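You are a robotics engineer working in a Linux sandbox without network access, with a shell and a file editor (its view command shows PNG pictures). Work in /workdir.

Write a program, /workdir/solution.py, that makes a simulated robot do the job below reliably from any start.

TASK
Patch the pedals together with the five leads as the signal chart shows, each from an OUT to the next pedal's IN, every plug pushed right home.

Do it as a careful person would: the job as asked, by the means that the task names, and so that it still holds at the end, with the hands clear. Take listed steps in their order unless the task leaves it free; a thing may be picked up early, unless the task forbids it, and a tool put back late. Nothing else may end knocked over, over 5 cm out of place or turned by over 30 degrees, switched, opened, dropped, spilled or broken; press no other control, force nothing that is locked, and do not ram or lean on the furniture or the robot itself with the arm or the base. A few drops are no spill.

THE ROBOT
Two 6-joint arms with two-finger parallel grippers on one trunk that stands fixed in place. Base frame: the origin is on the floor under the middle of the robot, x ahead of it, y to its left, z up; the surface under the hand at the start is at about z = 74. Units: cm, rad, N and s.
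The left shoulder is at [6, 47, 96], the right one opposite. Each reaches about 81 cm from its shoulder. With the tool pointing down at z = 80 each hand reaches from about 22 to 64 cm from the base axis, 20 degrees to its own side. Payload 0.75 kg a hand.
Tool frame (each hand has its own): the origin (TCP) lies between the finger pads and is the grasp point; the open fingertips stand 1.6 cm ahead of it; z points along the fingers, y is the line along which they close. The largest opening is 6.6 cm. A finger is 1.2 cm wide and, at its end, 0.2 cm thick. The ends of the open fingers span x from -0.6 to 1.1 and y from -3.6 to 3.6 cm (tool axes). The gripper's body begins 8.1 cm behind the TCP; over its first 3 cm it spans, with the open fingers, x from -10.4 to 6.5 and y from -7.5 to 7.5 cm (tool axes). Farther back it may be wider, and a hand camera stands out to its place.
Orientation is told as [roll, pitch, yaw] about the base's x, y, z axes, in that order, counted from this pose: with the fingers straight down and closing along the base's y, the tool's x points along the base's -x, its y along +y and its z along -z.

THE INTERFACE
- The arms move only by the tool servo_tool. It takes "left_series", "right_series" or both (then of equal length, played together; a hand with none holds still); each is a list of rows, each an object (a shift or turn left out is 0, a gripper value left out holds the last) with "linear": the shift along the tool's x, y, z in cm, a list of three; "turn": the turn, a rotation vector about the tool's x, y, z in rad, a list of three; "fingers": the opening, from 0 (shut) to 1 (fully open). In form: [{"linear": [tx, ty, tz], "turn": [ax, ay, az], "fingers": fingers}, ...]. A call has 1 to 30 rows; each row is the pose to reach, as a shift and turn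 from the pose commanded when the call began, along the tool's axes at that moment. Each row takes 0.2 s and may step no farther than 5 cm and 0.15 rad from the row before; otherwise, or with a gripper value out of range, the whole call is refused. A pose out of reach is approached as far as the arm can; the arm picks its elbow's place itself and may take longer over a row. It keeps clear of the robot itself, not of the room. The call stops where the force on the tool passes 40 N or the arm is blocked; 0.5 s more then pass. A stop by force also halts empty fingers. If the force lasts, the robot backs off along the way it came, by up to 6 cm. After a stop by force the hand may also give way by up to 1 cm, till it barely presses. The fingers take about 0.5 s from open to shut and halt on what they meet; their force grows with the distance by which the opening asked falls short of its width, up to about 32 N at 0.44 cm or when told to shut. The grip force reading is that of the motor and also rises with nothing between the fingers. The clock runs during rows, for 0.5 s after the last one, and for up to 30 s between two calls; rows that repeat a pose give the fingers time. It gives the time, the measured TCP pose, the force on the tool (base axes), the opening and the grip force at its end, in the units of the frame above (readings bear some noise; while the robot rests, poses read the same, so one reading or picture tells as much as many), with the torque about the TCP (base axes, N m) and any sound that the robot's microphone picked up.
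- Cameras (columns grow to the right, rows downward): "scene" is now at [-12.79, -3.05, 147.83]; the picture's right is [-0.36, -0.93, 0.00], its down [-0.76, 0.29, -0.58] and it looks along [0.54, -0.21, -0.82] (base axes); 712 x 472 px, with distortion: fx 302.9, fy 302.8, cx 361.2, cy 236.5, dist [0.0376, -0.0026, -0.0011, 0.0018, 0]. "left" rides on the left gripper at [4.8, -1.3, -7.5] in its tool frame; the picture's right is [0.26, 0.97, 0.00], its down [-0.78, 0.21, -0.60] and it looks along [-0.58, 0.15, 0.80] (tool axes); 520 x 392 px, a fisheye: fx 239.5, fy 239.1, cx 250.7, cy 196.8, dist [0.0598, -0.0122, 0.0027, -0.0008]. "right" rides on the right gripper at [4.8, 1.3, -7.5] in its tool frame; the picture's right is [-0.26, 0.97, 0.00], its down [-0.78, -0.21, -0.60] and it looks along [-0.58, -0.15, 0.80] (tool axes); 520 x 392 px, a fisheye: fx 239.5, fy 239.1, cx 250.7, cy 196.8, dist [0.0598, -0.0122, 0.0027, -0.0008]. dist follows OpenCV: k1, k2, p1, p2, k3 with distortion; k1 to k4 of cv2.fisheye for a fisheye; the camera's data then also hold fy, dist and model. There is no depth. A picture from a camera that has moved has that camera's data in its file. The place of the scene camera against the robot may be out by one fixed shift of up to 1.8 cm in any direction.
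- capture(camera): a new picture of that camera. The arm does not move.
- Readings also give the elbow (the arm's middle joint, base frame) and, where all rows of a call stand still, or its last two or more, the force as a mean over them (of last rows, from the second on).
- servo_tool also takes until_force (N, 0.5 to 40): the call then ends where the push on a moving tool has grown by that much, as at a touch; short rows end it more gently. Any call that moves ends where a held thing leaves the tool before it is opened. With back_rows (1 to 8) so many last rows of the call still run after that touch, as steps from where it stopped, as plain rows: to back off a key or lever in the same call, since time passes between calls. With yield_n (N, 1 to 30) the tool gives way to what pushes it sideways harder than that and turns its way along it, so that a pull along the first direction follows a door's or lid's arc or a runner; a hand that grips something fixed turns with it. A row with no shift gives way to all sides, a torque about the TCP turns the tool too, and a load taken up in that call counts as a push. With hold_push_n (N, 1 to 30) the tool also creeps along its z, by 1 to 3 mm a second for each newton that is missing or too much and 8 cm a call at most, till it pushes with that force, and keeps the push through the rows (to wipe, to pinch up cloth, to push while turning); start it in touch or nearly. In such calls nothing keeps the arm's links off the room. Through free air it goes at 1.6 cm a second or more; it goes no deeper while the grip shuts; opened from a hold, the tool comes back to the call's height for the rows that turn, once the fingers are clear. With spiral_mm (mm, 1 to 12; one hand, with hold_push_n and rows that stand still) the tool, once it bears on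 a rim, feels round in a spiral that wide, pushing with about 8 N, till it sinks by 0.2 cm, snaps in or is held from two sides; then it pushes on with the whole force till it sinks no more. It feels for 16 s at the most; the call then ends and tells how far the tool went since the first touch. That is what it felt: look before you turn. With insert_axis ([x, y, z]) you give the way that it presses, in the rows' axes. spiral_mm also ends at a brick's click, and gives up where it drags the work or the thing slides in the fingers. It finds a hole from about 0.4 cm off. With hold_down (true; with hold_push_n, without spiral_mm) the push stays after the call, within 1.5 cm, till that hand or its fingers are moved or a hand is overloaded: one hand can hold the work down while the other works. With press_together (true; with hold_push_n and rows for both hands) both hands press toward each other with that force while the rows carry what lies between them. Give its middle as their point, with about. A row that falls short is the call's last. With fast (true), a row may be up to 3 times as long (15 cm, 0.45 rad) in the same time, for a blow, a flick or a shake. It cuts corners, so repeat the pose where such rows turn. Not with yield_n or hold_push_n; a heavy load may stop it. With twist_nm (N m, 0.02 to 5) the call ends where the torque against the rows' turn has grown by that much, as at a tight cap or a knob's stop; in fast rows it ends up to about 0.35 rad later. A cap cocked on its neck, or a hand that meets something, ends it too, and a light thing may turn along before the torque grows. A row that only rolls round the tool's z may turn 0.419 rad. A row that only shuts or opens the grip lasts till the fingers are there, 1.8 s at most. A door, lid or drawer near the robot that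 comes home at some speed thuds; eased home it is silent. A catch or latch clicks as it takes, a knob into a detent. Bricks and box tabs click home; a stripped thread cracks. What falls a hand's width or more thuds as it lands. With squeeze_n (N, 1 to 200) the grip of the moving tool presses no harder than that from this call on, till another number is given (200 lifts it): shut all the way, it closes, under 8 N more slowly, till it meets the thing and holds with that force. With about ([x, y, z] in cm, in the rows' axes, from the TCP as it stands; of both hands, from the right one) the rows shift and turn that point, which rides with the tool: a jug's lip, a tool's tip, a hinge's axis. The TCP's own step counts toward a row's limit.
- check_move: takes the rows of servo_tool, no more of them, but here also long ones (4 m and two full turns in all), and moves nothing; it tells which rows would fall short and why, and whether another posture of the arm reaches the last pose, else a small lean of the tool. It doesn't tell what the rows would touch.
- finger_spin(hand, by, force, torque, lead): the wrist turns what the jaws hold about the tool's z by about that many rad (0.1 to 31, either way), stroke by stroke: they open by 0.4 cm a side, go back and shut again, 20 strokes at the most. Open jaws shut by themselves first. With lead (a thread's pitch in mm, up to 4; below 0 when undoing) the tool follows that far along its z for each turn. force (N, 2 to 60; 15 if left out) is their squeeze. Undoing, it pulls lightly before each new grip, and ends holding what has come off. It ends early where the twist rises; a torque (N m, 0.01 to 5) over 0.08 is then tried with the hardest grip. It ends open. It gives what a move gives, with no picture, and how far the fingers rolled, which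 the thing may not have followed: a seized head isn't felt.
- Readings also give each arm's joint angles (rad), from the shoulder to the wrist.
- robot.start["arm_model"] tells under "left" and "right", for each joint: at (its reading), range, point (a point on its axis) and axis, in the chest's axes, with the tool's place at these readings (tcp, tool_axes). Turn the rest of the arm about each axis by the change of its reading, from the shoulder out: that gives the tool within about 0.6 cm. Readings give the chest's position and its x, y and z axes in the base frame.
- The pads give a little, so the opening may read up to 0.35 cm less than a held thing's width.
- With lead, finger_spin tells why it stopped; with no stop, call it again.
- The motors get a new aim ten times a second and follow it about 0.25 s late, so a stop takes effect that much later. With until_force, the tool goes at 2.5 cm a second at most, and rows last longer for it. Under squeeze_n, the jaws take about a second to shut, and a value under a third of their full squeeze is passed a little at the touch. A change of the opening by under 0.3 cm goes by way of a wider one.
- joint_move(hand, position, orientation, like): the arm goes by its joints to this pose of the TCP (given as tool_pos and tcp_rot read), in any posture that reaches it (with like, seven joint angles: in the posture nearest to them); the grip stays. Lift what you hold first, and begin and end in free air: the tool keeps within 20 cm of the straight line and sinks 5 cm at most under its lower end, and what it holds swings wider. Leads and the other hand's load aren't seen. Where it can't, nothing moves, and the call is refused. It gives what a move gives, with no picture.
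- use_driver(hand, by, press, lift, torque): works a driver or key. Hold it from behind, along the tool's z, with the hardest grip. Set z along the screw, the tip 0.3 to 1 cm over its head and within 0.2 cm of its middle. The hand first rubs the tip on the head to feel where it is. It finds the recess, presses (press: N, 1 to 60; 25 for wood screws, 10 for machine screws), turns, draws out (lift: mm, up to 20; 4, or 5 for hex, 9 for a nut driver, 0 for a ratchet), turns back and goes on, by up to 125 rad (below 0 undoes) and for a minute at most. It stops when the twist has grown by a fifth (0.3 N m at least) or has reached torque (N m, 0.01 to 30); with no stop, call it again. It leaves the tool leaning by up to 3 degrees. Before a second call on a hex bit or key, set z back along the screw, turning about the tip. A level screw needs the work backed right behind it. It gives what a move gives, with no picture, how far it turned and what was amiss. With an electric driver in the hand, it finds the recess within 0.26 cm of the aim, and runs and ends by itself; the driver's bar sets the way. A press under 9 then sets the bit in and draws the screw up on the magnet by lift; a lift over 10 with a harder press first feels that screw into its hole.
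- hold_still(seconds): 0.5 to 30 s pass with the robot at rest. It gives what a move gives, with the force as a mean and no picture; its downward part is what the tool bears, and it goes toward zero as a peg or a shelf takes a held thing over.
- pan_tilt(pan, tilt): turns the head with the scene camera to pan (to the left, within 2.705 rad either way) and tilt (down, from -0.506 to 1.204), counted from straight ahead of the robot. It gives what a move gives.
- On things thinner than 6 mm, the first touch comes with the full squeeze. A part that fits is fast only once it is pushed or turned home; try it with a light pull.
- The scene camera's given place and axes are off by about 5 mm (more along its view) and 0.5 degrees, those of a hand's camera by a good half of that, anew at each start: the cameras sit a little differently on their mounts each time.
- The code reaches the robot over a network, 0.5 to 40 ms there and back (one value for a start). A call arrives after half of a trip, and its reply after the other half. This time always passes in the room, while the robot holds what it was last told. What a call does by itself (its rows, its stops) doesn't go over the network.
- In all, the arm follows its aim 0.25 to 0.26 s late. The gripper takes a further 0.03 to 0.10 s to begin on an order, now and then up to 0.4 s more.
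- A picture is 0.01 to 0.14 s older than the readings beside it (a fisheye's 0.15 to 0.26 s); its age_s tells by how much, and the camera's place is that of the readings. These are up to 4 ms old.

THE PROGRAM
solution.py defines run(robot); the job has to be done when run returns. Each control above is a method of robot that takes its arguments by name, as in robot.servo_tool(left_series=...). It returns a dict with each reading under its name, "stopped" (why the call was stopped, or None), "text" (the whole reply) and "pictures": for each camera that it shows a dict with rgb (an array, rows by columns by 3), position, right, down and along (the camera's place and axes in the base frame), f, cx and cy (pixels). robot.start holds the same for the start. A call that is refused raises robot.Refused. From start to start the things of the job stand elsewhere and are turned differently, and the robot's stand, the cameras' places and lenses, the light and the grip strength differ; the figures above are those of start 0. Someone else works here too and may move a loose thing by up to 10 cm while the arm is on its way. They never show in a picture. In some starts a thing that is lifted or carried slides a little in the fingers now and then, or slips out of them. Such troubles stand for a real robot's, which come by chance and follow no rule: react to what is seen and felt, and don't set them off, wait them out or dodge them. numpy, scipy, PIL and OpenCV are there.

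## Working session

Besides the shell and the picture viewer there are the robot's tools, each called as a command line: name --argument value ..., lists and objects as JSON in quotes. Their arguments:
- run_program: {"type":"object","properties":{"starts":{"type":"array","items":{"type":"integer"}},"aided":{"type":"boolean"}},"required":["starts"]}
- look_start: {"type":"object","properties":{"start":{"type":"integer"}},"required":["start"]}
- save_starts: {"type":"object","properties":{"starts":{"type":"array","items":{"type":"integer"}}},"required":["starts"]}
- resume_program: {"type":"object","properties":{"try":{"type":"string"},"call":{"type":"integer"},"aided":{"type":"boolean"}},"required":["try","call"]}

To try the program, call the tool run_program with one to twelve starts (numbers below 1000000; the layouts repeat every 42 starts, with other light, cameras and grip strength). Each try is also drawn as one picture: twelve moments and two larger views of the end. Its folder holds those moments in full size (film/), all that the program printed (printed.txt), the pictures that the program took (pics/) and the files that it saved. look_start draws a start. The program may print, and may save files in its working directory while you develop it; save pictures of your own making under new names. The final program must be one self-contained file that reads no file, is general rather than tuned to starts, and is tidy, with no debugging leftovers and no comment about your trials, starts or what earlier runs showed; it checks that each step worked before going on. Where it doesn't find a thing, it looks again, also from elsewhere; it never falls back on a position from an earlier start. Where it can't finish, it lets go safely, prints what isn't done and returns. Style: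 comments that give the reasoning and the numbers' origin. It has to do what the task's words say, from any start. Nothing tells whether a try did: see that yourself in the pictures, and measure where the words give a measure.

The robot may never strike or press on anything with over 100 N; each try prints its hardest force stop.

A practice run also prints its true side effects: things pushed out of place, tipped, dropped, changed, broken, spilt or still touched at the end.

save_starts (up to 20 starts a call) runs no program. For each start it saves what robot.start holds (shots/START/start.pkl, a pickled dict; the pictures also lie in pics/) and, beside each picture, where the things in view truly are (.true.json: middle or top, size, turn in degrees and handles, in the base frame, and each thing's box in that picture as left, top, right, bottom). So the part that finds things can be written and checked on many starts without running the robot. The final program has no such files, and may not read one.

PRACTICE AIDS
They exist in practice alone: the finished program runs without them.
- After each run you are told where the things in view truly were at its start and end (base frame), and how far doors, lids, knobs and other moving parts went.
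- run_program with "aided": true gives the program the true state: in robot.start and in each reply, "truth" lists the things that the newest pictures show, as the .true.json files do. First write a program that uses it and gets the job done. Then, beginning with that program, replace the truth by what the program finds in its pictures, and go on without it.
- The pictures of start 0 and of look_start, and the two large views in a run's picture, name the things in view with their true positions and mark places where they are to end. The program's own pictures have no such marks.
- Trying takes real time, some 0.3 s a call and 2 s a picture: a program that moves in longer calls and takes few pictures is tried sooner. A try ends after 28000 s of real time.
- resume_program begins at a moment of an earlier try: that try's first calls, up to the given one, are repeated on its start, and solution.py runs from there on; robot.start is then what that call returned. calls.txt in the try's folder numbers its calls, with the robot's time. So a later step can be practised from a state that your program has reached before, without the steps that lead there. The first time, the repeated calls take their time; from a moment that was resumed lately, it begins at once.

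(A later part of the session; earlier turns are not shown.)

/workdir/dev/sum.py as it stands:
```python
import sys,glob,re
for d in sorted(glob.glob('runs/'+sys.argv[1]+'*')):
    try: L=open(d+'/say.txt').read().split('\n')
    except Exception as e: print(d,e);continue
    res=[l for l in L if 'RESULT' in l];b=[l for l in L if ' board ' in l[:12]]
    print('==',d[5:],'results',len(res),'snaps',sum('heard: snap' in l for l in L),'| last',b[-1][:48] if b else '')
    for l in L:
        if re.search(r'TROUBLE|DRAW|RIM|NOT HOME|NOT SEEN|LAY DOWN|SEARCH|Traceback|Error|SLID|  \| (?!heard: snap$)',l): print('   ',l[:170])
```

run_program --starts '[67,162,175,134,210,213,215,219,224,226,231,232]' --aided true

```text
start 67: the program ran to its end; ended at 857 s after 545 calls; force stops 5, the hardest at 40 N; side effects: none; picture: runs/024_start67/film.png
truly, at the start (base frame, cm): red patch lead middle [21.2, 9.9, 74.4]; red plug middle [32.9, 13.5, 74.6], turned -86.0 degrees; red plug middle [33.1, 8.1, 74.7], turned -85.0 degrees; yellow patch lead middle [30.4, 7.2, 74.3]; yellow plug middle [42.1, 10.1, 74.6], turned -89.0 degrees; yellow plug middle [42.2, 4.9, 74.6], turned -89.0 degrees; blue patch lead middle [28.4, -10.8, 74.5]; blue plug middle [37.9, -3.2, 74.6], turned -62.0 degrees; blue plug middle [40.1, -7.7, 74.7], turned -63.0 degrees; white patch lead middle [28.7, -14.4, 74.5]; white plug middle [41.4, -15.3, 74.6], turned -105.0 degrees; white plug middle [38.6, -20.4, 74.6], turned -104.0 degrees; green patch lead middle [21.2, -34.1, 74.3]; green plug middle [32.3, -29.4, 74.6], turned -79.0 degrees; green plug middle [33.3, -34.5, 74.6], turned -79.0 degrees; pedalboard middle [54.7, -1.9, 78.5], turned -88.0 degrees
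truly, at the end (base frame, cm): red patch lead middle [36.9, 11.5, 76.4]; red plug middle [47.5, 19.1, 78.6], turned -88.0 degrees; red plug middle [48.0, 4.3, 78.6], turned -89.0 degrees; yellow patch lead middle [39.9, 6.0, 77.4]; yellow plug middle [47.7, 13.5, 78.6], turned -88.0 degrees; yellow plug middle [48.1, 0.7, 78.6], turned -88.0 degrees; blue patch lead middle [37.1, 2.3, 76.7]; blue plug middle [47.8, 9.9, 78.6], turned -88.0 degrees; blue plug middle [48.3, -4.9, 78.6], turned -88.0 degrees; white patch lead middle [37.8, -20.9, 76.4]; white plug middle [48.6, -14.1, 78.6], turned -88.0 degrees; white plug middle [49.0, -26.9, 78.6], turned -88.0 degrees; green patch lead middle [38.5, -16.1, 78.1]; green plug middle [48.9, -23.3, 78.6], turned -89.0 degrees; green plug middle [48.4, -8.5, 78.6], turned -88.0 degrees; scrap tray middle [36.5, 75.3, 75.5], turned -90.0 degrees
All five leads are patched, and every plug was seen right home.
0 troubles

start 162: the program ran to its end; ended at 847 s after 553 calls; force stops 8, the hardest at 40 N; side effects: none; picture: runs/024_start162/film.png
truly, at the start (base frame, cm): red patch lead middle [14.3, 12.0, 74.3]; red plug middle [24.5, 18.4, 74.6], turned -70.0 degrees; red plug middle [26.3, 13.5, 74.6], turned -70.0 degrees; yellow patch lead middle [23.3, 9.3, 74.3]; yellow plug middle [35.5, 10.7, 74.6], turned -111.0 degrees; yellow plug middle [33.7, 5.9, 74.6], turned -111.0 degrees; blue patch lead middle [23.4, -2.3, 74.3]; blue plug middle [35.3, 0.0, 74.6], turned -92.0 degrees; blue plug middle [35.2, -5.2, 74.6], turned -92.0 degrees; white patch lead middle [20.6, -18.2, 74.3]; white plug middle [31.7, -13.3, 74.6], turned -78.0 degrees; white plug middle [32.7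, -18.4, 74.6], turned -78.0 degrees; green patch lead middle [22.2, -39.3, 74.3]; green plug middle [32.8, -33.6, 74.6], turned -74.0 degrees; green plug middle [34.2, -38.6, 74.6], turned -74.0 degrees; pedalboard middle [49.0, -10.2, 78.5], turned -91.0 degrees
truly, at the end (base frame, cm): red patch lead middle [33.8, 4.0, 77.3]; red plug middle [45.3, 11.0, 78.6], turned -93.0 degrees; red plug middle [44.5, -3.8, 78.6], turned -93.0 degrees; yellow patch lead middle [33.6, -1.9, 77.2]; yellow plug middle [45.0, 5.4, 78.6], turned -93.0 degrees; yellow plug middle [44.3, -7.4, 78.6], turned -93.0 degrees; blue patch lead middle [33.3, -5.0, 76.9]; blue plug middle [44.8, 1.8, 78.6], turned -93.0 degrees; blue plug middle [44.0, -13.0, 78.6], turned -93.0 degrees; white patch lead middle [32.4, -23.5, 77.2]; white plug middle [43.8, -16.6, 78.6], turned -93.0 degrees; white plug middle [43.1, -31.4, 78.6], turned -93.0 degrees; green patch lead middle [32.0, -28.0, 77.0]; green plug middle [43.5, -22.2, 78.6], turned -93.0 degrees; green plug middle [42.9, -34.9, 78.6], turned -93.0 degrees; scrap tray middle [31.5, 75.3, 75.5], turned -90.0 degrees
All five leads are patched, and every plug was seen right home.
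1 troubles

start 175: the program ran to its end; ended at 788 s after 515 calls; force stops 0; side effects: none; picture: runs/024_start175/film.png
truly, at the start (base frame, cm): red patch lead middle [22.8, 26.5, 74.3]; red plug middle [32.0, 34.3, 74.6], turned -62.0 degrees; red plug middle [34.4, 29.7, 74.6], turned -62.0 degrees; yellow patch lead middle [21.9, 18.5, 74.3]; yellow plug middle [33.0, 23.1, 74.6], turned -80.0 degrees; yellow plug middle [33.9, 18.0, 74.6], turned -80.0 degrees; blue patch lead middle [23.8, 4.2, 74.4]; blue plug middle [33.1, 12.0, 74.6], turned -62.0 degrees; blue plug middle [35.5, 7.3, 74.6], turned -63.0 degrees; white patch lead middle [19.6, 3.5, 74.6]; white plug middle [31.4, 0.1, 74.7], turned -115.0 degrees; white plug middle [28.4, -4.3, 74.7], turned -118.0 degrees; green patch lead middle [19.6, -18.0, 74.3]; green plug middle [31.5, -15.7, 74.6], turned -91.0 degrees; green plug middle [31.3, -20.9, 74.6], turned -91.0 degrees; pedalboard middle [48.7, 9.4, 78.5], turned -91.0 degrees
truly, at the end (base frame, cm): red patch lead middle [31.3, 23.5, 77.3]; red plug middle [42.5, 30.7, 78.6], turned -91.0 degrees; red plug middle [42.3, 16.0, 78.6], turned -91.0 degrees; yellow patch lead middle [31.2, 19.0, 76.7]; yellow plug middle [42.4, 25.1, 78.6], turned -91.0 degrees; yellow plug middle [42.3, 12.3, 78.6], turned -91.0 degrees; blue patch lead middle [31.2, 14.4, 77.0]; blue plug middle [42.3, 21.5, 78.6], turned -91.0 degrees; blue plug middle [42.2, 6.8, 78.6], turned -91.0 degrees; white patch lead middle [31.1, -4.1, 76.5]; white plug middle [42.1, 3.1, 78.6], turned -91.0 degrees; white plug middle [41.9, -11.6, 78.6], turned -91.0 degrees; green patch lead middle [30.6, -8.6, 77.1]; green plug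 middle [42.0, -2.5, 78.6], turned -91.0 degrees; green plug middle [41.8, -15.2, 78.6], turned -91.0 degrees; valve holder middle [36.5, -75.4, 75.3], turned -90.0 degrees
All five leads are patched, and every plug was seen right home.
0 troubles

start 134: the program ran to its end; ended at 953 s after 577 calls; force stops 15, the hardest at 40 N; side effects: none; picture: runs/024_start134/film.png
truly, at the start (base frame, cm): red patch lead middle [47.5, 38.7, 74.3]; red plug middle [58.2, 44.4, 74.6], turned -75.0 degrees; red plug middle [59.6, 39.3, 74.6], turned -75.0 degrees; yellow patch lead middle [35.5, 25.6, 74.3]; yellow plug middle [47.3, 23.1, 74.6], turned -114.0 degrees; yellow plug middle [45.1, 18.4, 74.6], turned -114.0 degrees; blue patch lead middle [31.4, 12.2, 74.3]; blue plug middle [43.4, 10.6, 74.6], turned -110.0 degrees; blue plug middle [41.6, 5.7, 74.6], turned -110.0 degrees; white patch lead middle [35.5, -11.7, 74.3]; white plug middle [46.2, -6.1, 74.6], turned -75.0 degrees; white plug middle [47.6, -11.1, 74.6], turned -74.0 degrees; green patch lead middle [33.0, -26.7, 74.3]; green plug middle [42.0, -18.7, 74.6], turned -61.0 degrees; green plug middle [44.6, -23.3, 74.6], turned -60.0 degrees; pedalboard middle [60.1, 4.3, 78.5], turned -88.0 degrees
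truly, at the end (base frame, cm): red patch lead middle [43.1, 12.9, 77.7]; red plug middle [53.6, 6.9, 78.6], turned -88.0 degrees; red plug middle [53.1, 19.7, 78.6], turned -87.0 degrees; yellow patch lead middle [42.2, 17.4, 76.7]; yellow plug middle [52.9, 25.3, 78.6], turned -88.0 degrees; yellow plug middle [53.5, 10.5, 78.6], turned -88.0 degrees; blue patch lead middle [42.6, 8.1, 76.7]; blue plug middle [53.2, 16.1, 78.6], turned -88.0 degrees; blue plug middle [53.8, 1.3, 78.6], turned -88.0 degrees; white patch lead middle [43.2, -9.9, 77.0]; white plug middle [53.9, -2.3, 78.6], turned -87.0 degrees; white plug middle [54.4, -17.1, 78.6], turned -88.0 degrees; green patch lead middle [43.1, -14.6, 77.1]; green plug middle [54.1, -7.9, 78.6], turned -88.0 degrees; green plug middle [54.6, -20.7, 78.6], turned -88.0 degrees; valve holder middle [46.5, -75.4, 75.3], turned -90.0 degrees
All five leads are patched, and every plug was seen right home.
3 troubles

start 210: the program ran to its end; ended at 767 s after 502 calls; force stops 0; side effects: none; picture: runs/024_start210/film.png
truly, at the start (base frame, cm): red patch lead middle [23.9, 21.6, 74.3]; red plug middle [35.6, 24.2, 74.6], turned -91.0 degrees; red plug middle [35.8, 18.9, 74.6], turned -89.0 degrees; yellow patch lead middle [20.6, 17.3, 74.5]; yellow plug middle [32.0, 13.3, 74.7], turned -120.0 degrees; yellow plug middle [29.3, 9.2, 74.6], turned -122.0 degrees; blue patch lead middle [21.8, -3.4, 74.3]; blue plug middle [33.2, 0.5, 74.6], turned -83.0 degrees; blue plug middle [33.8, -4.6, 74.6], turned -83.0 degrees; white patch lead middle [24.0, -15.9, 74.3]; white plug middle [35.2, -11.5, 74.6], turned -81.0 degrees; white plug middle [36.0, -16.7, 74.6], turned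 -81.0 degrees; green patch lead middle [23.9, -31.3, 74.3]; green plug middle [32.7, -23.0, 74.6], turned -59.0 degrees; green plug middle [35.4, -27.5, 74.6], turned -59.0 degrees; pedalboard middle [48.4, -2.1, 78.5], turned -90.0 degrees
truly, at the end (base frame, cm): red patch lead middle [34.4, 6.5, 77.0]; red plug middle [41.9, 13.5, 78.6], turned -90.0 degrees; red plug middle [41.9, 0.7, 78.6], turned -90.0 degrees; yellow patch lead middle [31.2, 12.2, 76.3]; yellow plug middle [41.9, 19.1, 78.6], turned -90.0 degrees; yellow plug middle [41.9, 4.3, 78.6], turned -90.0 degrees; blue patch lead middle [30.9, 2.6, 76.9]; blue plug middle [41.9, 9.9, 78.6], turned -90.0 degrees; blue plug middle [41.9, -4.9, 78.6], turned -90.0 degrees; white patch lead middle [30.8, -15.9, 77.3]; white plug middle [41.9, -8.5, 78.6], turned -90.0 degrees; white plug middle [42.0, -23.3, 78.6], turned -91.0 degrees; green patch lead middle [30.7, -20.5, 77.0]; green plug middle [42.0, -14.1, 78.6], turned -90.0 degrees; green plug middle [42.0, -26.9, 78.6], turned -90.0 degrees; scrap tray middle [31.5, 80.3, 75.5], turned -90.0 degrees
All five leads are patched, and every plug was seen right home.
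0 troubles

start 213: the program ran to its end; ended at 805 s after 520 calls; force stops 0; side effects: none; picture: runs/024_start213/film.png
truly, at the start (base frame, cm): red patch lead middle [19.0, 38.3, 74.3]; red plug middle [30.5, 34.7, 74.6], turned -120.0 degrees; red plug middle [27.9, 30.2, 74.6], turned -120.0 degrees; yellow patch lead middle [20.5, 19.3, 74.3]; yellow plug middle [32.5, 20.7, 74.6], turned -96.0 degrees; yellow plug middle [31.9, 15.5, 74.6], turned -96.0 degrees; blue patch lead middle [22.9, 10.1, 74.3]; blue plug middle [35.0, 10.0, 74.6], turned -103.0 degrees; blue plug middle [33.9, 4.9, 74.6], turned -103.0 degrees; white patch lead middle [22.2, -10.4, 74.5]; white plug middle [31.3, -2.6, 74.6], turned -60.0 degrees; white plug middle [33.8, -7.0, 74.6], turned -62.0 degrees; green patch lead middle [24.1, -16.4, 74.3]; green plug middle [36.1, -16.6, 74.6], turned -101.0 degrees; green plug middle [34.9, -21.7, 74.6], turned -103.0 degrees; pedalboard middle [48.6, 12.6, 78.5], turned -90.0 degrees
truly, at the end (base frame, cm): red patch lead middle [31.0, 26.3, 77.4]; red plug middle [42.1, 33.8, 78.6], turned -89.0 degrees; red plug middle [42.2, 19.0, 78.6], turned -90.0 degrees; yellow patch lead middle [30.9, 21.9, 76.9]; yellow plug middle [42.1, 28.2, 78.6], turned -90.0 degrees; yellow plug middle [42.2, 15.4, 78.6], turned -90.0 degrees; blue patch lead middle [31.1, 17.3, 77.0]; blue plug middle [42.1, 24.6, 78.6], turned -89.0 degrees; blue plug middle [42.2, 9.8, 78.6], turned -90.0 degrees; white patch lead middle [31.2, -5.9, 76.5]; white plug middle [42.2, 0.6, 78.6], turned -90.0 degrees; white plug middle [42.2, -12.2, 78.6], turned -90.0 degrees; green patch lead middle [31.3, -1.3, 76.8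]; green plug middle [42.2, 6.2, 78.6], turned -90.0 degrees; green plug middle [42.2, -8.6, 78.6], turned -90.0 degrees; valve holder middle [36.5, -75.4, 75.3], turned -90.0 degrees
All five leads are patched, and every plug was seen right home.
0 troubles

start 215: the program ran to its end; ended at 758 s after 490 calls; force stops 1, the hardest at 40 N; side effects: none; picture: runs/024_start215/film.png
truly, at the start (base frame, cm): red patch lead middle [33.7, 42.5, 74.3]; red plug middle [45.5, 39.6, 74.6], turned -116.0 degrees; red plug middle [43.2, 35.0, 74.6], turned -116.0 degrees; yellow patch lead middle [27.6, 16.2, 74.3]; yellow plug middle [39.0, 20.2, 74.6], turned -83.0 degrees; yellow plug middle [39.6, 15.0, 74.6], turned -83.0 degrees; blue patch lead middle [34.8, 9.1, 74.3]; blue plug middle [46.8, 7.6, 74.6], turned -110.0 degrees; blue plug middle [45.1, 2.7, 74.6], turned -109.0 degrees; white patch lead middle [34.0, -9.9, 74.3]; white plug middle [45.4, -6.0, 74.6], turned -83.0 degrees; white plug middle [46.1, -11.1, 74.6], turned -83.0 degrees; green patch lead middle [32.0, -20.6, 74.3]; green plug middle [43.2, -16.3, 74.6], turned -81.0 degrees; green plug middle [44.0, -21.4, 74.6], turned -81.0 degrees; pedalboard middle [59.7, 6.8, 78.5], turned -88.0 degrees
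truly, at the end (base frame, cm): red patch lead middle [41.7, 20.0, 77.3]; red plug middle [52.7, 27.8, 78.6], turned -88.0 degrees; red plug middle [53.1, 13.0, 78.6], turned -89.0 degrees; yellow patch lead middle [42.0, 16.1, 76.3]; yellow plug middle [52.8, 22.2, 78.6], turned -88.0 degrees; yellow plug middle [53.1, 9.4, 78.6], turned -89.0 degrees; blue patch lead middle [41.9, 10.9, 77.1]; blue plug middle [52.9, 18.6, 78.6], turned -88.0 degrees; blue plug middle [53.2, 3.8, 78.6], turned -89.0 degrees; white patch lead middle [42.5, -7.5, 77.1]; white plug middle [53.4, 0.2, 78.6], turned -88.0 degrees; white plug middle [53.8, -14.6, 78.6], turned -89.0 degrees; green patch lead middle [42.4, -12.0, 77.1]; green plug middle [53.5, -5.4, 78.6], turned -88.0 degrees; green plug middle [53.9, -18.2, 78.6], turned -89.0 degrees; valve holder middle [46.5, -75.4, 75.3], turned -90.0 degrees
All five leads are patched, and every plug was seen right home.
0 troubles

start 219: the program ran to its end; ended at 804 s after 526 calls; force stops 18, the hardest at 40 N; side effects: none; picture: runs/024_start219/film.png
truly, at the start (base frame, cm): red patch lead middle [31.8, 25.3, 74.3]; red plug middle [43.2, 29.4, 74.6], turned -83.0 degrees; red plug middle [43.9, 24.3, 74.6], turned -83.0 degrees; yellow patch lead middle [28.4, 5.2, 74.3]; yellow plug middle [40.5, 5.5, 74.6], turned -101.0 degrees; yellow plug middle [39.5, 0.4, 74.6], turned -101.0 degrees; blue patch lead middle [27.7, -7.1, 74.3]; blue plug middle [39.6, -4.6, 74.6], turned -91.0 degrees; blue plug middle [39.5, -9.8, 74.6], turned -91.0 degrees; white patch lead middle [30.7, -28.2, 74.3]; white plug middle [39.8, -20.4, 74.6], turned -62.0 degrees; white plug middle [42.3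, -24.9, 74.6], turned -61.0 degrees; green patch lead middle [31.1, -39.0, 74.3]; green plug middle [42.5, -35.3, 74.6], turned -84.0 degrees; green plug middle [43.0, -40.5, 74.6], turned -84.0 degrees; pedalboard middle [56.7, -8.9, 78.5], turned -91.0 degrees
truly, at the end (base frame, cm): red patch lead middle [40.3, 0.6, 77.4]; red plug middle [50.3, -6.0, 78.6], turned -92.0 degrees; red plug middle [50.6, 6.8, 78.6], turned -91.0 degrees; yellow patch lead middle [39.7, 5.3, 76.6]; yellow plug middle [50.7, 12.4, 78.6], turned -91.0 degrees; yellow plug middle [50.4, -2.4, 78.6], turned -92.0 degrees; blue patch lead middle [39.3, -4.3, 77.0]; blue plug middle [50.5, 3.2, 78.6], turned -91.0 degrees; blue plug middle [50.2, -11.6, 78.6], turned -91.0 degrees; white patch lead middle [39.0, -22.5, 76.9]; white plug middle [50.1, -15.2, 78.6], turned -91.0 degrees; white plug middle [49.8, -30.0, 78.6], turned -92.0 degrees; green patch lead middle [38.6, -26.9, 77.1]; green plug middle [50.0, -20.8, 78.6], turned -91.0 degrees; green plug middle [49.8, -33.6, 78.6], turned -91.0 degrees; scrap tray middle [36.5, 75.3, 75.5], turned -90.0 degrees
All five leads are patched, and every plug was seen right home.
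0 troubles

start 224: the program ran to its end; ended at 850 s after 543 calls; force stops 0; side effects: none; picture: runs/024_start224/film.png
truly, at the start (base frame, cm): red patch lead middle [19.3, 37.4, 74.3]; red plug middle [31.4, 37.1, 74.6], turned -104.0 degrees; red plug middle [30.2, 32.0, 74.6], turned -104.0 degrees; yellow patch lead middle [21.2, 16.8, 74.3]; yellow plug middle [30.3, 24.7, 74.6], turned -62.0 degrees; yellow plug middle [32.8, 20.1, 74.6], turned -62.0 degrees; blue patch lead middle [23.1, 8.2, 74.3]; blue plug middle [35.2, 7.7, 74.6], turned -104.0 degrees; blue plug middle [33.9, 2.7, 74.6], turned -104.0 degrees; white patch lead middle [25.3, -3.6, 74.3]; white plug middle [37.3, -4.2, 74.6], turned -105.0 degrees; white plug middle [36.0, -9.2, 74.6], turned -105.0 degrees; green patch lead middle [26.1, -23.5, 74.3]; green plug middle [36.4, -17.4, 74.6], turned -72.0 degrees; green plug middle [38.1, -22.4, 74.6], turned -72.0 degrees; pedalboard middle [51.9, 5.5, 78.5], turned -91.0 degrees
truly, at the end (base frame, cm): red patch lead middle [34.7, 19.6, 76.9]; red plug middle [45.9, 26.8, 78.6], turned -91.0 degrees; red plug middle [45.6, 12.0, 78.6], turned -91.0 degrees; yellow patch lead middle [34.6, 15.1, 76.5]; yellow plug middle [45.8, 21.2, 78.6], turned -91.0 degrees; yellow plug middle [45.5, 8.4, 78.6], turned -92.0 degrees; blue patch lead middle [34.5, 10.6, 76.7]; blue plug middle [45.7, 17.6, 78.6], turned -91.0 degrees; blue plug middle [45.4, 2.8, 78.6], turned -91.0 degrees; white patch lead middle [34.1, -7.8, 77.1]; white plug middle [45.3, -0.8, 78.6], turned -91.0 degrees; white plug middle [45.0, -15.6, 78.6], turned -91.0 degrees; green patch lead middle [33.8, -12.5, 77.1]; green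 plug middle [45.2, -6.4, 78.6], turned -91.0 degrees; green plug middle [44.9, -19.2, 78.6], turned -91.0 degrees; valve holder middle [36.5, -75.4, 75.3], turned -90.0 degrees
All five leads are patched, and every plug was seen right home.
1 troubles

start 226: the program ran to its end; ended at 806 s after 515 calls; force stops 9, the hardest at 40 N; side effects: none; picture: runs/024_start226/film.png
truly, at the start (base frame, cm): red patch lead middle [27.0, 24.8, 74.3]; red plug middle [35.6, 33.2, 74.6], turned -58.0 degrees; red plug middle [38.4, 28.8, 74.6], turned -58.0 degrees; yellow patch lead middle [27.6, 17.3, 74.3]; yellow plug middle [38.6, 22.2, 74.6], turned -79.0 degrees; yellow plug middle [39.6, 17.1, 74.6], turned -79.0 degrees; blue patch lead middle [31.2, 8.7, 74.3]; blue plug middle [42.8, 5.3, 74.6], turned -119.0 degrees; blue plug middle [40.3, 0.7, 74.6], turned -119.0 degrees; white patch lead middle [29.7, -10.8, 74.3]; white plug middle [41.3, -10.9, 74.6], turned -96.0 degrees; white plug middle [40.8, -16.1, 74.6], turned -96.0 degrees; green patch lead middle [21.7, -23.7, 74.3]; green plug middle [31.3, -16.4, 74.6], turned -65.0 degrees; green plug middle [33.5, -21.1, 74.6], turned -65.0 degrees; pedalboard middle [56.2, 9.2, 78.5], turned -93.0 degrees
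truly, at the end (base frame, cm): red patch lead middle [39.4, 23.9, 77.3]; red plug middle [50.9, 30.7, 78.6], turned -93.0 degrees; red plug middle [50.1, 16.0, 78.6], turned -93.0 degrees; yellow patch lead middle [39.1, 19.4, 76.9]; yellow plug middle [50.6, 25.1, 78.6], turned -93.0 degrees; yellow plug middle [49.9, 12.4, 78.6], turned -93.0 degrees; blue patch lead middle [38.9, 14.8, 77.1]; blue plug middle [50.4, 21.5, 78.6], turned -93.0 degrees; blue plug middle [49.6, 6.8, 78.6], turned -94.0 degrees; white patch lead middle [38.1, -2.8, 77.7]; white plug middle [49.4, 3.2, 78.6], turned -93.0 degrees; white plug middle [48.6, -11.6, 78.6], turned -93.0 degrees; green patch lead middle [37.5, -8.1, 77.3]; green plug middle [49.1, -2.4, 78.6], turned -93.0 degrees; green plug middle [48.5, -15.2, 78.6], turned -93.0 degrees; valve holder middle [41.5, -80.4, 75.3], turned -90.0 degrees
All five leads are patched, and every plug was seen right home.
0 troubles

start 231: the program ran to its end; ended at 786 s after 514 calls; force stops 1, the hardest at 40 N; side effects: none; picture: runs/024_start231/film.png
truly, at the start (base frame, cm): red patch lead middle [27.2, 18.7, 74.3]; red plug middle [38.9, 21.6, 74.6], turned -89.0 degrees; red plug middle [39.1, 16.4, 74.6], turned -89.0 degrees; yellow patch lead middle [29.4, 8.6, 74.3]; yellow plug middle [40.9, 12.3, 74.6], turned -85.0 degrees; yellow plug middle [41.4, 7.1, 74.6], turned -85.0 degrees; blue patch lead middle [28.2, -5.1, 74.3]; blue plug middle [40.3, -5.1, 74.6], turned -102.0 degrees; blue plug middle [39.2, -10.1, 74.6], turned -102.0 degrees; white patch lead middle [26.5, -22.9, 74.3]; white plug middle [37.1, -17.2, 74.6], turned -74.0 degrees; white plug middle [38.5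, -22.2, 74.6], turned -74.0 degrees; green patch lead middle [21.1, -34.2, 74.3]; green plug middle [31.7, -28.5, 74.6], turned -74.0 degrees; green plug middle [33.2, -33.5, 74.6], turned -74.0 degrees; pedalboard middle [56.6, -3.8, 78.5], turned -87.0 degrees
truly, at the end (base frame, cm): red patch lead middle [38.4, 9.0, 77.3]; red plug middle [49.2, 17.0, 78.6], turned -87.0 degrees; red plug middle [49.9, 2.3, 78.6], turned -88.0 degrees; yellow patch lead middle [38.5, 4.6, 76.9]; yellow plug middle [49.4, 11.4, 78.6], turned -87.0 degrees; yellow plug middle [50.0, -1.3, 78.6], turned -88.0 degrees; blue patch lead middle [38.8, 0.1, 77.2]; blue plug middle [49.6, 7.9, 78.6], turned -87.0 degrees; blue plug middle [50.3, -6.9, 78.6], turned -88.0 degrees; white patch lead middle [39.7, -18.4, 77.1]; white plug middle [50.4, -10.5, 78.6], turned -87.0 degrees; white plug middle [51.1, -25.3, 78.6], turned -88.0 degrees; green patch lead middle [39.7, -23.0, 77.1]; green plug middle [50.7, -16.1, 78.6], turned -87.0 degrees; green plug middle [51.3, -28.9, 78.6], turned -87.0 degrees; scrap tray middle [36.5, 75.3, 75.5], turned -90.0 degrees
All five leads are patched, and every plug was seen right home.
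1 troubles

start 232: the program ran to its end; ended at 868 s after 551 calls; force stops 0; side effects: none; picture: runs/024_start232/film.png
truly, at the start (base frame, cm): red patch lead middle [31.6, 35.0, 74.3]; red plug middle [43.4, 37.6, 74.6], turned -90.0 degrees; red plug middle [43.4, 32.4, 74.6], turned -90.0 degrees; yellow patch lead middle [29.8, 14.2, 74.3]; yellow plug middle [41.6, 16.6, 74.6], turned -91.0 degrees; yellow plug middle [41.5, 11.4, 74.6], turned -91.0 degrees; blue patch lead middle [28.1, -1.1, 74.5]; blue plug middle [40.1, 1.7, 74.6], turned -88.0 degrees; blue plug middle [39.7, -2.6, 74.6], turned -84.0 degrees; white patch lead middle [27.3, -7.0, 74.5]; white plug middle [39.2, -7.4, 74.6], turned -104.0 degrees; white plug middle [38.2, -12.5, 74.6], turned -103.0 degrees; green patch lead middle [21.0, -25.3, 74.3]; green plug middle [31.2, -18.9, 74.6], turned -70.0 degrees; green plug middle [33.0, -23.7, 74.6], turned -70.0 degrees; pedalboard middle [55.5, 1.1, 78.5], turned -88.0 degrees
truly, at the end (base frame, cm): red patch lead middle [37.4, 14.1, 76.8]; red plug middle [48.1, 22.0, 78.6], turned -87.0 degrees; red plug middle [48.7, 7.3, 78.6], turned -88.0 degrees; yellow patch lead middle [37.5, 9.5, 76.8]; yellow plug middle [48.4, 16.4, 78.6], turned -87.0 degrees; yellow plug middle [48.9, 3.7, 78.6], turned -88.0 degrees; blue patch lead middle [37.7, 5.3, 77.1]; blue plug middle [48.5, 12.8, 78.6], turned -87.0 degrees; blue plug middle [49.2, -1.9, 78.6], turned -88.0 degrees; white patch lead middle [38.8, -13.6, 76.4]; white plug middle [49.2, -5.6, 78.6], turned -87.0 degrees; white plug middle [50.0, -20.3, 78.6], turned -88.0 degrees; green patch lead middle [38.6, -18.0, 77.2]; green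 plug middle [49.6, -11.2, 78.6], turned -87.0 degrees; green plug middle [50.1, -23.9, 78.6], turned -88.0 degrees; valve holder middle [41.5, -80.4, 75.3], turned -90.0 degrees
All five leads are patched, and every plug was seen right home.
2 troubles
```

```bash
cd /workdir; python3 dev/sum.py 024 | grep -v "stopped in" | cut -c1-140; ls runs/024_start162 runs/024_start162/film | head -40; cat dev/t_push.py; python3 dev/t_push.py 024 | tail -30
```

```text
== 024_start134 results 10 snaps 10 | last 555 board 0.94 [ 0.08 -0.02  0.    0.  ] [(60.2,
    88   in hand -0.05 nod 0.09 score 0.75 SLID
    381 SEARCH ['red'] [47.91  3.11] []
    383 SEARCH ['red'] [36.92  2.71] []
    386 SEARCH ['red'] [ 48.42 -10.88] []
    389 SEARCH ['red'] [47.4  17.11] []
    392 SEARCH ['red'] [ 37.43 -11.28] []
    395 SEARCH ['red'] [36.41 16.7 ] []
    398 SEARCH ['red'] [ 48.93 -24.87] []
    401 SEARCH ['red'] [46.89 31.1 ] []
    404 SEARCH ['red'] [ 37.94 -25.27] []
    407 SEARCH ['red'] [35.9 30.7] []
    407 TROUBLE no loose red plug is to be seen
    411 SEARCH ['red'] [47.91  3.11] []
    413 SEARCH ['red'] [36.92  2.71] []
    416 SEARCH ['red'] [ 48.42 -10.88] []
    419 SEARCH ['red'] [47.4  17.11] []
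    422 SEARCH ['red'] [ 37.43 -11.28] []
    425 SEARCH ['red'] [36.41 16.7 ] []
    428 SEARCH ['red'] [ 48.93 -24.87] []
    431 SEARCH ['red'] [46.89 31.1 ] []
    434 SEARCH ['red'] [ 37.94 -25.27] []
    437 SEARCH ['red'] [35.9 30.7] []
    437 TROUBLE no loose red plug is to be seen
    442 TROUBLE the red plug is not where it seemed to be
    446 SEARCH ['red'] [ 26.34 -46.72] []
    449 SEARCH ['red'] [47.91  3.11] []
    451 SEARCH ['red'] [36.92  2.71] []
    454 SEARCH ['red'] [ 48.42 -10.88] []
    457 SEARCH ['red'] [47.4  17.11] []
    460 SEARCH ['red'] [ 37.43 -11.28] []
    463 SEARCH ['red'] [36.41 16.7 ] []
    466 SEARCH ['red'] [ 48.93 -24.87] []
    469 SEARCH ['red'] [46.89 31.1 ] ['red']
== 024_start162 results 9 snaps 10 | last 515 board 0.93 [ 1.68 -0.13  0.   -0.03] [(50.7,
    436 NOT HOME 4 2.425
    444 NOT HOME 4 2.2
    452 NOT HOME 4 2.175
    457 NOT HOME 4 2.05
    462 NOT HOME 4 2.025
    468 TROUBLE the red plug does not go home in CHORUS IN
    524 NOT HOME 4 1.975
== 024_start175 results 10 snaps 10 | last 493 board 0.94 [ 0.03  0.    0.   -0.  ] [(48.7,
== 024_start210 results 10 snaps 10 | last 480 board 0.94 [ 0.02  0.01  0.   -0.  ] [(48.4,
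== 024_start213 results 10 snaps 10 | last 498 board 0.94 [ 0.04  0.    0.   -0.  ] [(48.7,
    427   in hand -0.03 nod -0.07 score 0.76 SLID
    429   in hand 0.03 nod 0.05 score 0.78 SLID
== 024_start215 results 10 snaps 10 | last 468 board 0.95 [ 0.01 -0.01  0.    0.  ] [(59.7,
== 024_start219 results 10 snaps 10 | last 504 board 0.94 [ 0.04 -0.02  0.    0.  ] [(56.8,
    114 NOT HOME 4 2.025
    241   in hand -0.10 nod -0.09 score 0.63 SLID
    243   in hand 0.08 nod 0.05 score 0.67 SLID
    271 SEARCH ['red'] [43.19  0.77] []
    273 SEARCH ['red'] [32.19  1.2 ] []
    276 SEARCH ['red'] [ 42.65 -13.22] ['white']
    279 SEARCH ['red'] [43.73 14.76] ['red']
    308 RIM
== 024_start224 results 10 snaps 10 | last 521 board 0.94 [ 0.01  0.01  0.   -0.  ] [(51.9,
    277 LAY DOWN blue [31.23  4.07 74.65 -0.84]
    280 TROUBLE the blue plug lay awkwardly
    354 RIM
    365 RIM
    452   in hand 0.00 nod -0.05 score 0.78 SLID
== 024_start226 results 10 snaps 10 | last 493 board 0.94 [ 0.   -0.02  0.    0.  ] [(56.3,
    83 SEARCH ['yellow'] [41.99 19.68] ['red', 'yellow']
== 024_start231 results 10 snaps 10 | last 492 board 0.94 [ 0.02 -0.01  0.    0.  ] [(56.6,
== 024_start232 results 10 snaps 10 | last 529 board 0.95 [ 0.03 -0.01  0.   -0.  ] [(55.6,
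    97   in hand -0.35 nod -0.29 score 0.48 SLID
    97 LAY DOWN white [43.23 -9.46 74.65  0.59]
    100 TROUBLE the white plug has slid in the fingers
    118   in hand -0.10 nod -0.07 score 0.53 SLID
    120   in hand 1.78 nod -0.41 score 0.60 SLID
    120 LAY DOWN white [43.12 -9.44 74.65  0.6 ]
    123 TROUBLE the white plug has slid in the fingers
    141   in hand -0.10 nod -0.07 score 0.52 SLID
    455   in hand -0.10 nod 0.06 score 0.81 SLID
== 024_start67 results 10 snaps 10 | last 523 board 0.94 [0.01 0.01 0.   0.  ] [(54.7, -1.
    86 SEARCH ['yellow'] [40.01  8.9 ] ['blue', 'red', 'yellow']
    252   in hand -0.18 nod 0.11 score 0.57 SLID
    344   in hand -0.08 nod 0.06 score 0.79 SLID
    355 RIM
    365 RIM
runs/024_start162:
calls.txt
film
film.png
log.pkl
pics
printed.txt
say.txt
solution.py

runs/024_start162/film:
00_0s.png
01_34s.png
02_77s.png
03_114s.png
04_178s.png
05_235s.png
06_342s.png
07_459s.png
08_556s.png
09_626s.png
10_761s.png
11_847s.png
import glob,re,sys,numpy as np
np.set_printoptions(linewidth=200,suppress=True,precision=2)
R=[]
for run in sorted(sum((glob.glob(f'/workdir/runs/{r}_*') for r in sys.argv[1:]),[])):
    cur=[];snap=False;ch=''
    for l in open(run+'/say.txt'):
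        if 'choose' in l: ch=l.split('choose')[1].strip()
        if 'snap' in l: snap=len(cur)
        m=re.search(r'push (\d+) depth (\S+) off \[(.*?)\] rot \[(.*?)\] \[(.*?)\] TRUE d (\S+) l (\S+) v (\S+)',l)
        if m: cur.append(np.r_[float(m[1]),float(m[2]),np.array(m[3].split(),float),np.array(m[4].split(),float),float(m[6])])
        if ' seat ' in l and cur:
            c=np.array(cur);k=snap if snap else len(c)-1
            j=int(l.split()[2]);slide=(c[-1,1]-c[-1,7])-np.median((c[:,1]-c[:,7])[:5])
            pre=c[max(k-3,0):k]
            R.append((run[-12:],int(l.split()[0]),j,c[k,0],bool(snap),slide,pre[:,2:7].mean(0),c[:5,2:7].mean(0),ch));cur=[];snap=False
F=np.array([r[3] for r in R]);print(len(R),np.unique(F,return_counts=True))
S=np.array([r[5] for r in R]);print('slide',np.percentile(S,[5,50,75,90,95,99]))
for r in R:
    if r[5]>.45 or not r[4] or r[3]>=14: print(*r[:5],'slide %.2f'%r[5],r[6],r[8])
X=np.array([r[6] for r in R]);print('corr',[round(np.corrcoef(F,np.abs(X[:,k]))[0,1],2) for k in range(5)],[round(np.corrcoef(F,X[:,k])[0,1],2) for k in range(5)],X.mean(0),X.std(0))
for j in range(1,12): 
    m=np.array([r[2]==j for r in R])
    if m.any(): print(j,m.sum(),'F %.1f'%F[m].mean(),'slide %.2f %.2f'%(S[m].mean(),S[m].max()))
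124 (array([ 0.,  6.,  8., 10., 12., 16., 18.]), array([ 2,  7, 57, 42,  8,  3,  5]))
slide [-0.03  0.03  0.05  0.11  0.19  0.4 ]
024_start134 246 7 16.0 True slide 0.11 [ 0.07 -0.14 -0.1   0.47 -0.13] [(2.7, 'right', array([25.,  0., 20.]))]
024_start134 335 8 18.0 True slide 0.18 [ 0.1  -0.16  0.2   0.13 -0.1 ] [(2.0, 'right', array([18.,  0., 20.]))]
024_start162 436 4 18.0 False slide 1.98 [-0.19  0.09  0.17 -0.13  1.17] [(9.3, 'left', array([ -3.,   0., -30.]))]
024_start162 444 4 0.0 False slide 0.00 [nan nan nan nan nan] [(9.3, 'left', array([ -3.,   0., -30.]))]
024_start162 452 4 0.0 False slide 0.00 [nan nan nan nan nan] [(9.3, 'left', array([ -3.,   0., -30.]))]
024_start219 114 4 18.0 False slide 0.06 [-0.17 -0.18 -0.03  0.37  0.1 ] [(4.1, 'left', array([ 25.,   0., -30.]))]
024_start219 132 4 18.0 True slide 0.03 [-0.15 -0.06  0.03  0.5  -0.  ] [(4.1, 'left', array([ 25.,   0., -30.]))]
024_start219 177 3 16.0 True slide 0.17 [-0.02  0.    0.07  0.3   0.1 ] [(3.5, 'left', array([ 25.,  -9., -20.]))]
024_start226 357 7 16.0 True slide 0.15 [ 0.06 -0.06  0.17  0.33 -0.03] [(4.2, 'right', array([25.,  0., 30.]))]
/024_start67 391 3 18.0 True slide 0.08 [-0.06  0.08 -0.03  0.5   0.5 ] [(4.0, 'left', array([18., -9., -0.]))]
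corr [np.float64(nan), np.float64(nan), np.float64(nan), np.float64(nan), np.float64(nan)] [np.float64(nan), np.float64(nan), np.float64(nan), np.float64(nan), np.float64(nan)] [nan nan nan nan nan] [nan nan nan nan nan]
1 12 F 8.2 slide 0.05 0.36
2 12 F 8.3 slide 0.05 0.10
3 12 F 10.3 slide 0.06 0.29
4 16 F 9.6 slide 0.14 1.98
5 12 F 9.5 slide 0.03 0.19
6 12 F 9.2 slide 0.02 0.09
7 12 F 10.2 slide 0.04 0.15
8 12 F 9.5 slide 0.05 0.27
10 12 F 9.0 slide 0.11 0.41
11 12 F 9.0 slide 0.03 0.08/workdir/dev/t_push.py:15: RuntimeWarning: Mean of empty slice.
  R.append((run[-12:],int(l.split()[0]),j,c[k,0],bool(snap),slide,pre[:,2:7].mean(0),c[:5,2:7].mean(0),ch));cur=[];snap=False
numpy/_core/_methods.py:136: RuntimeWarning: invalid value encountered in divide
  ret = um.true_divide(
```

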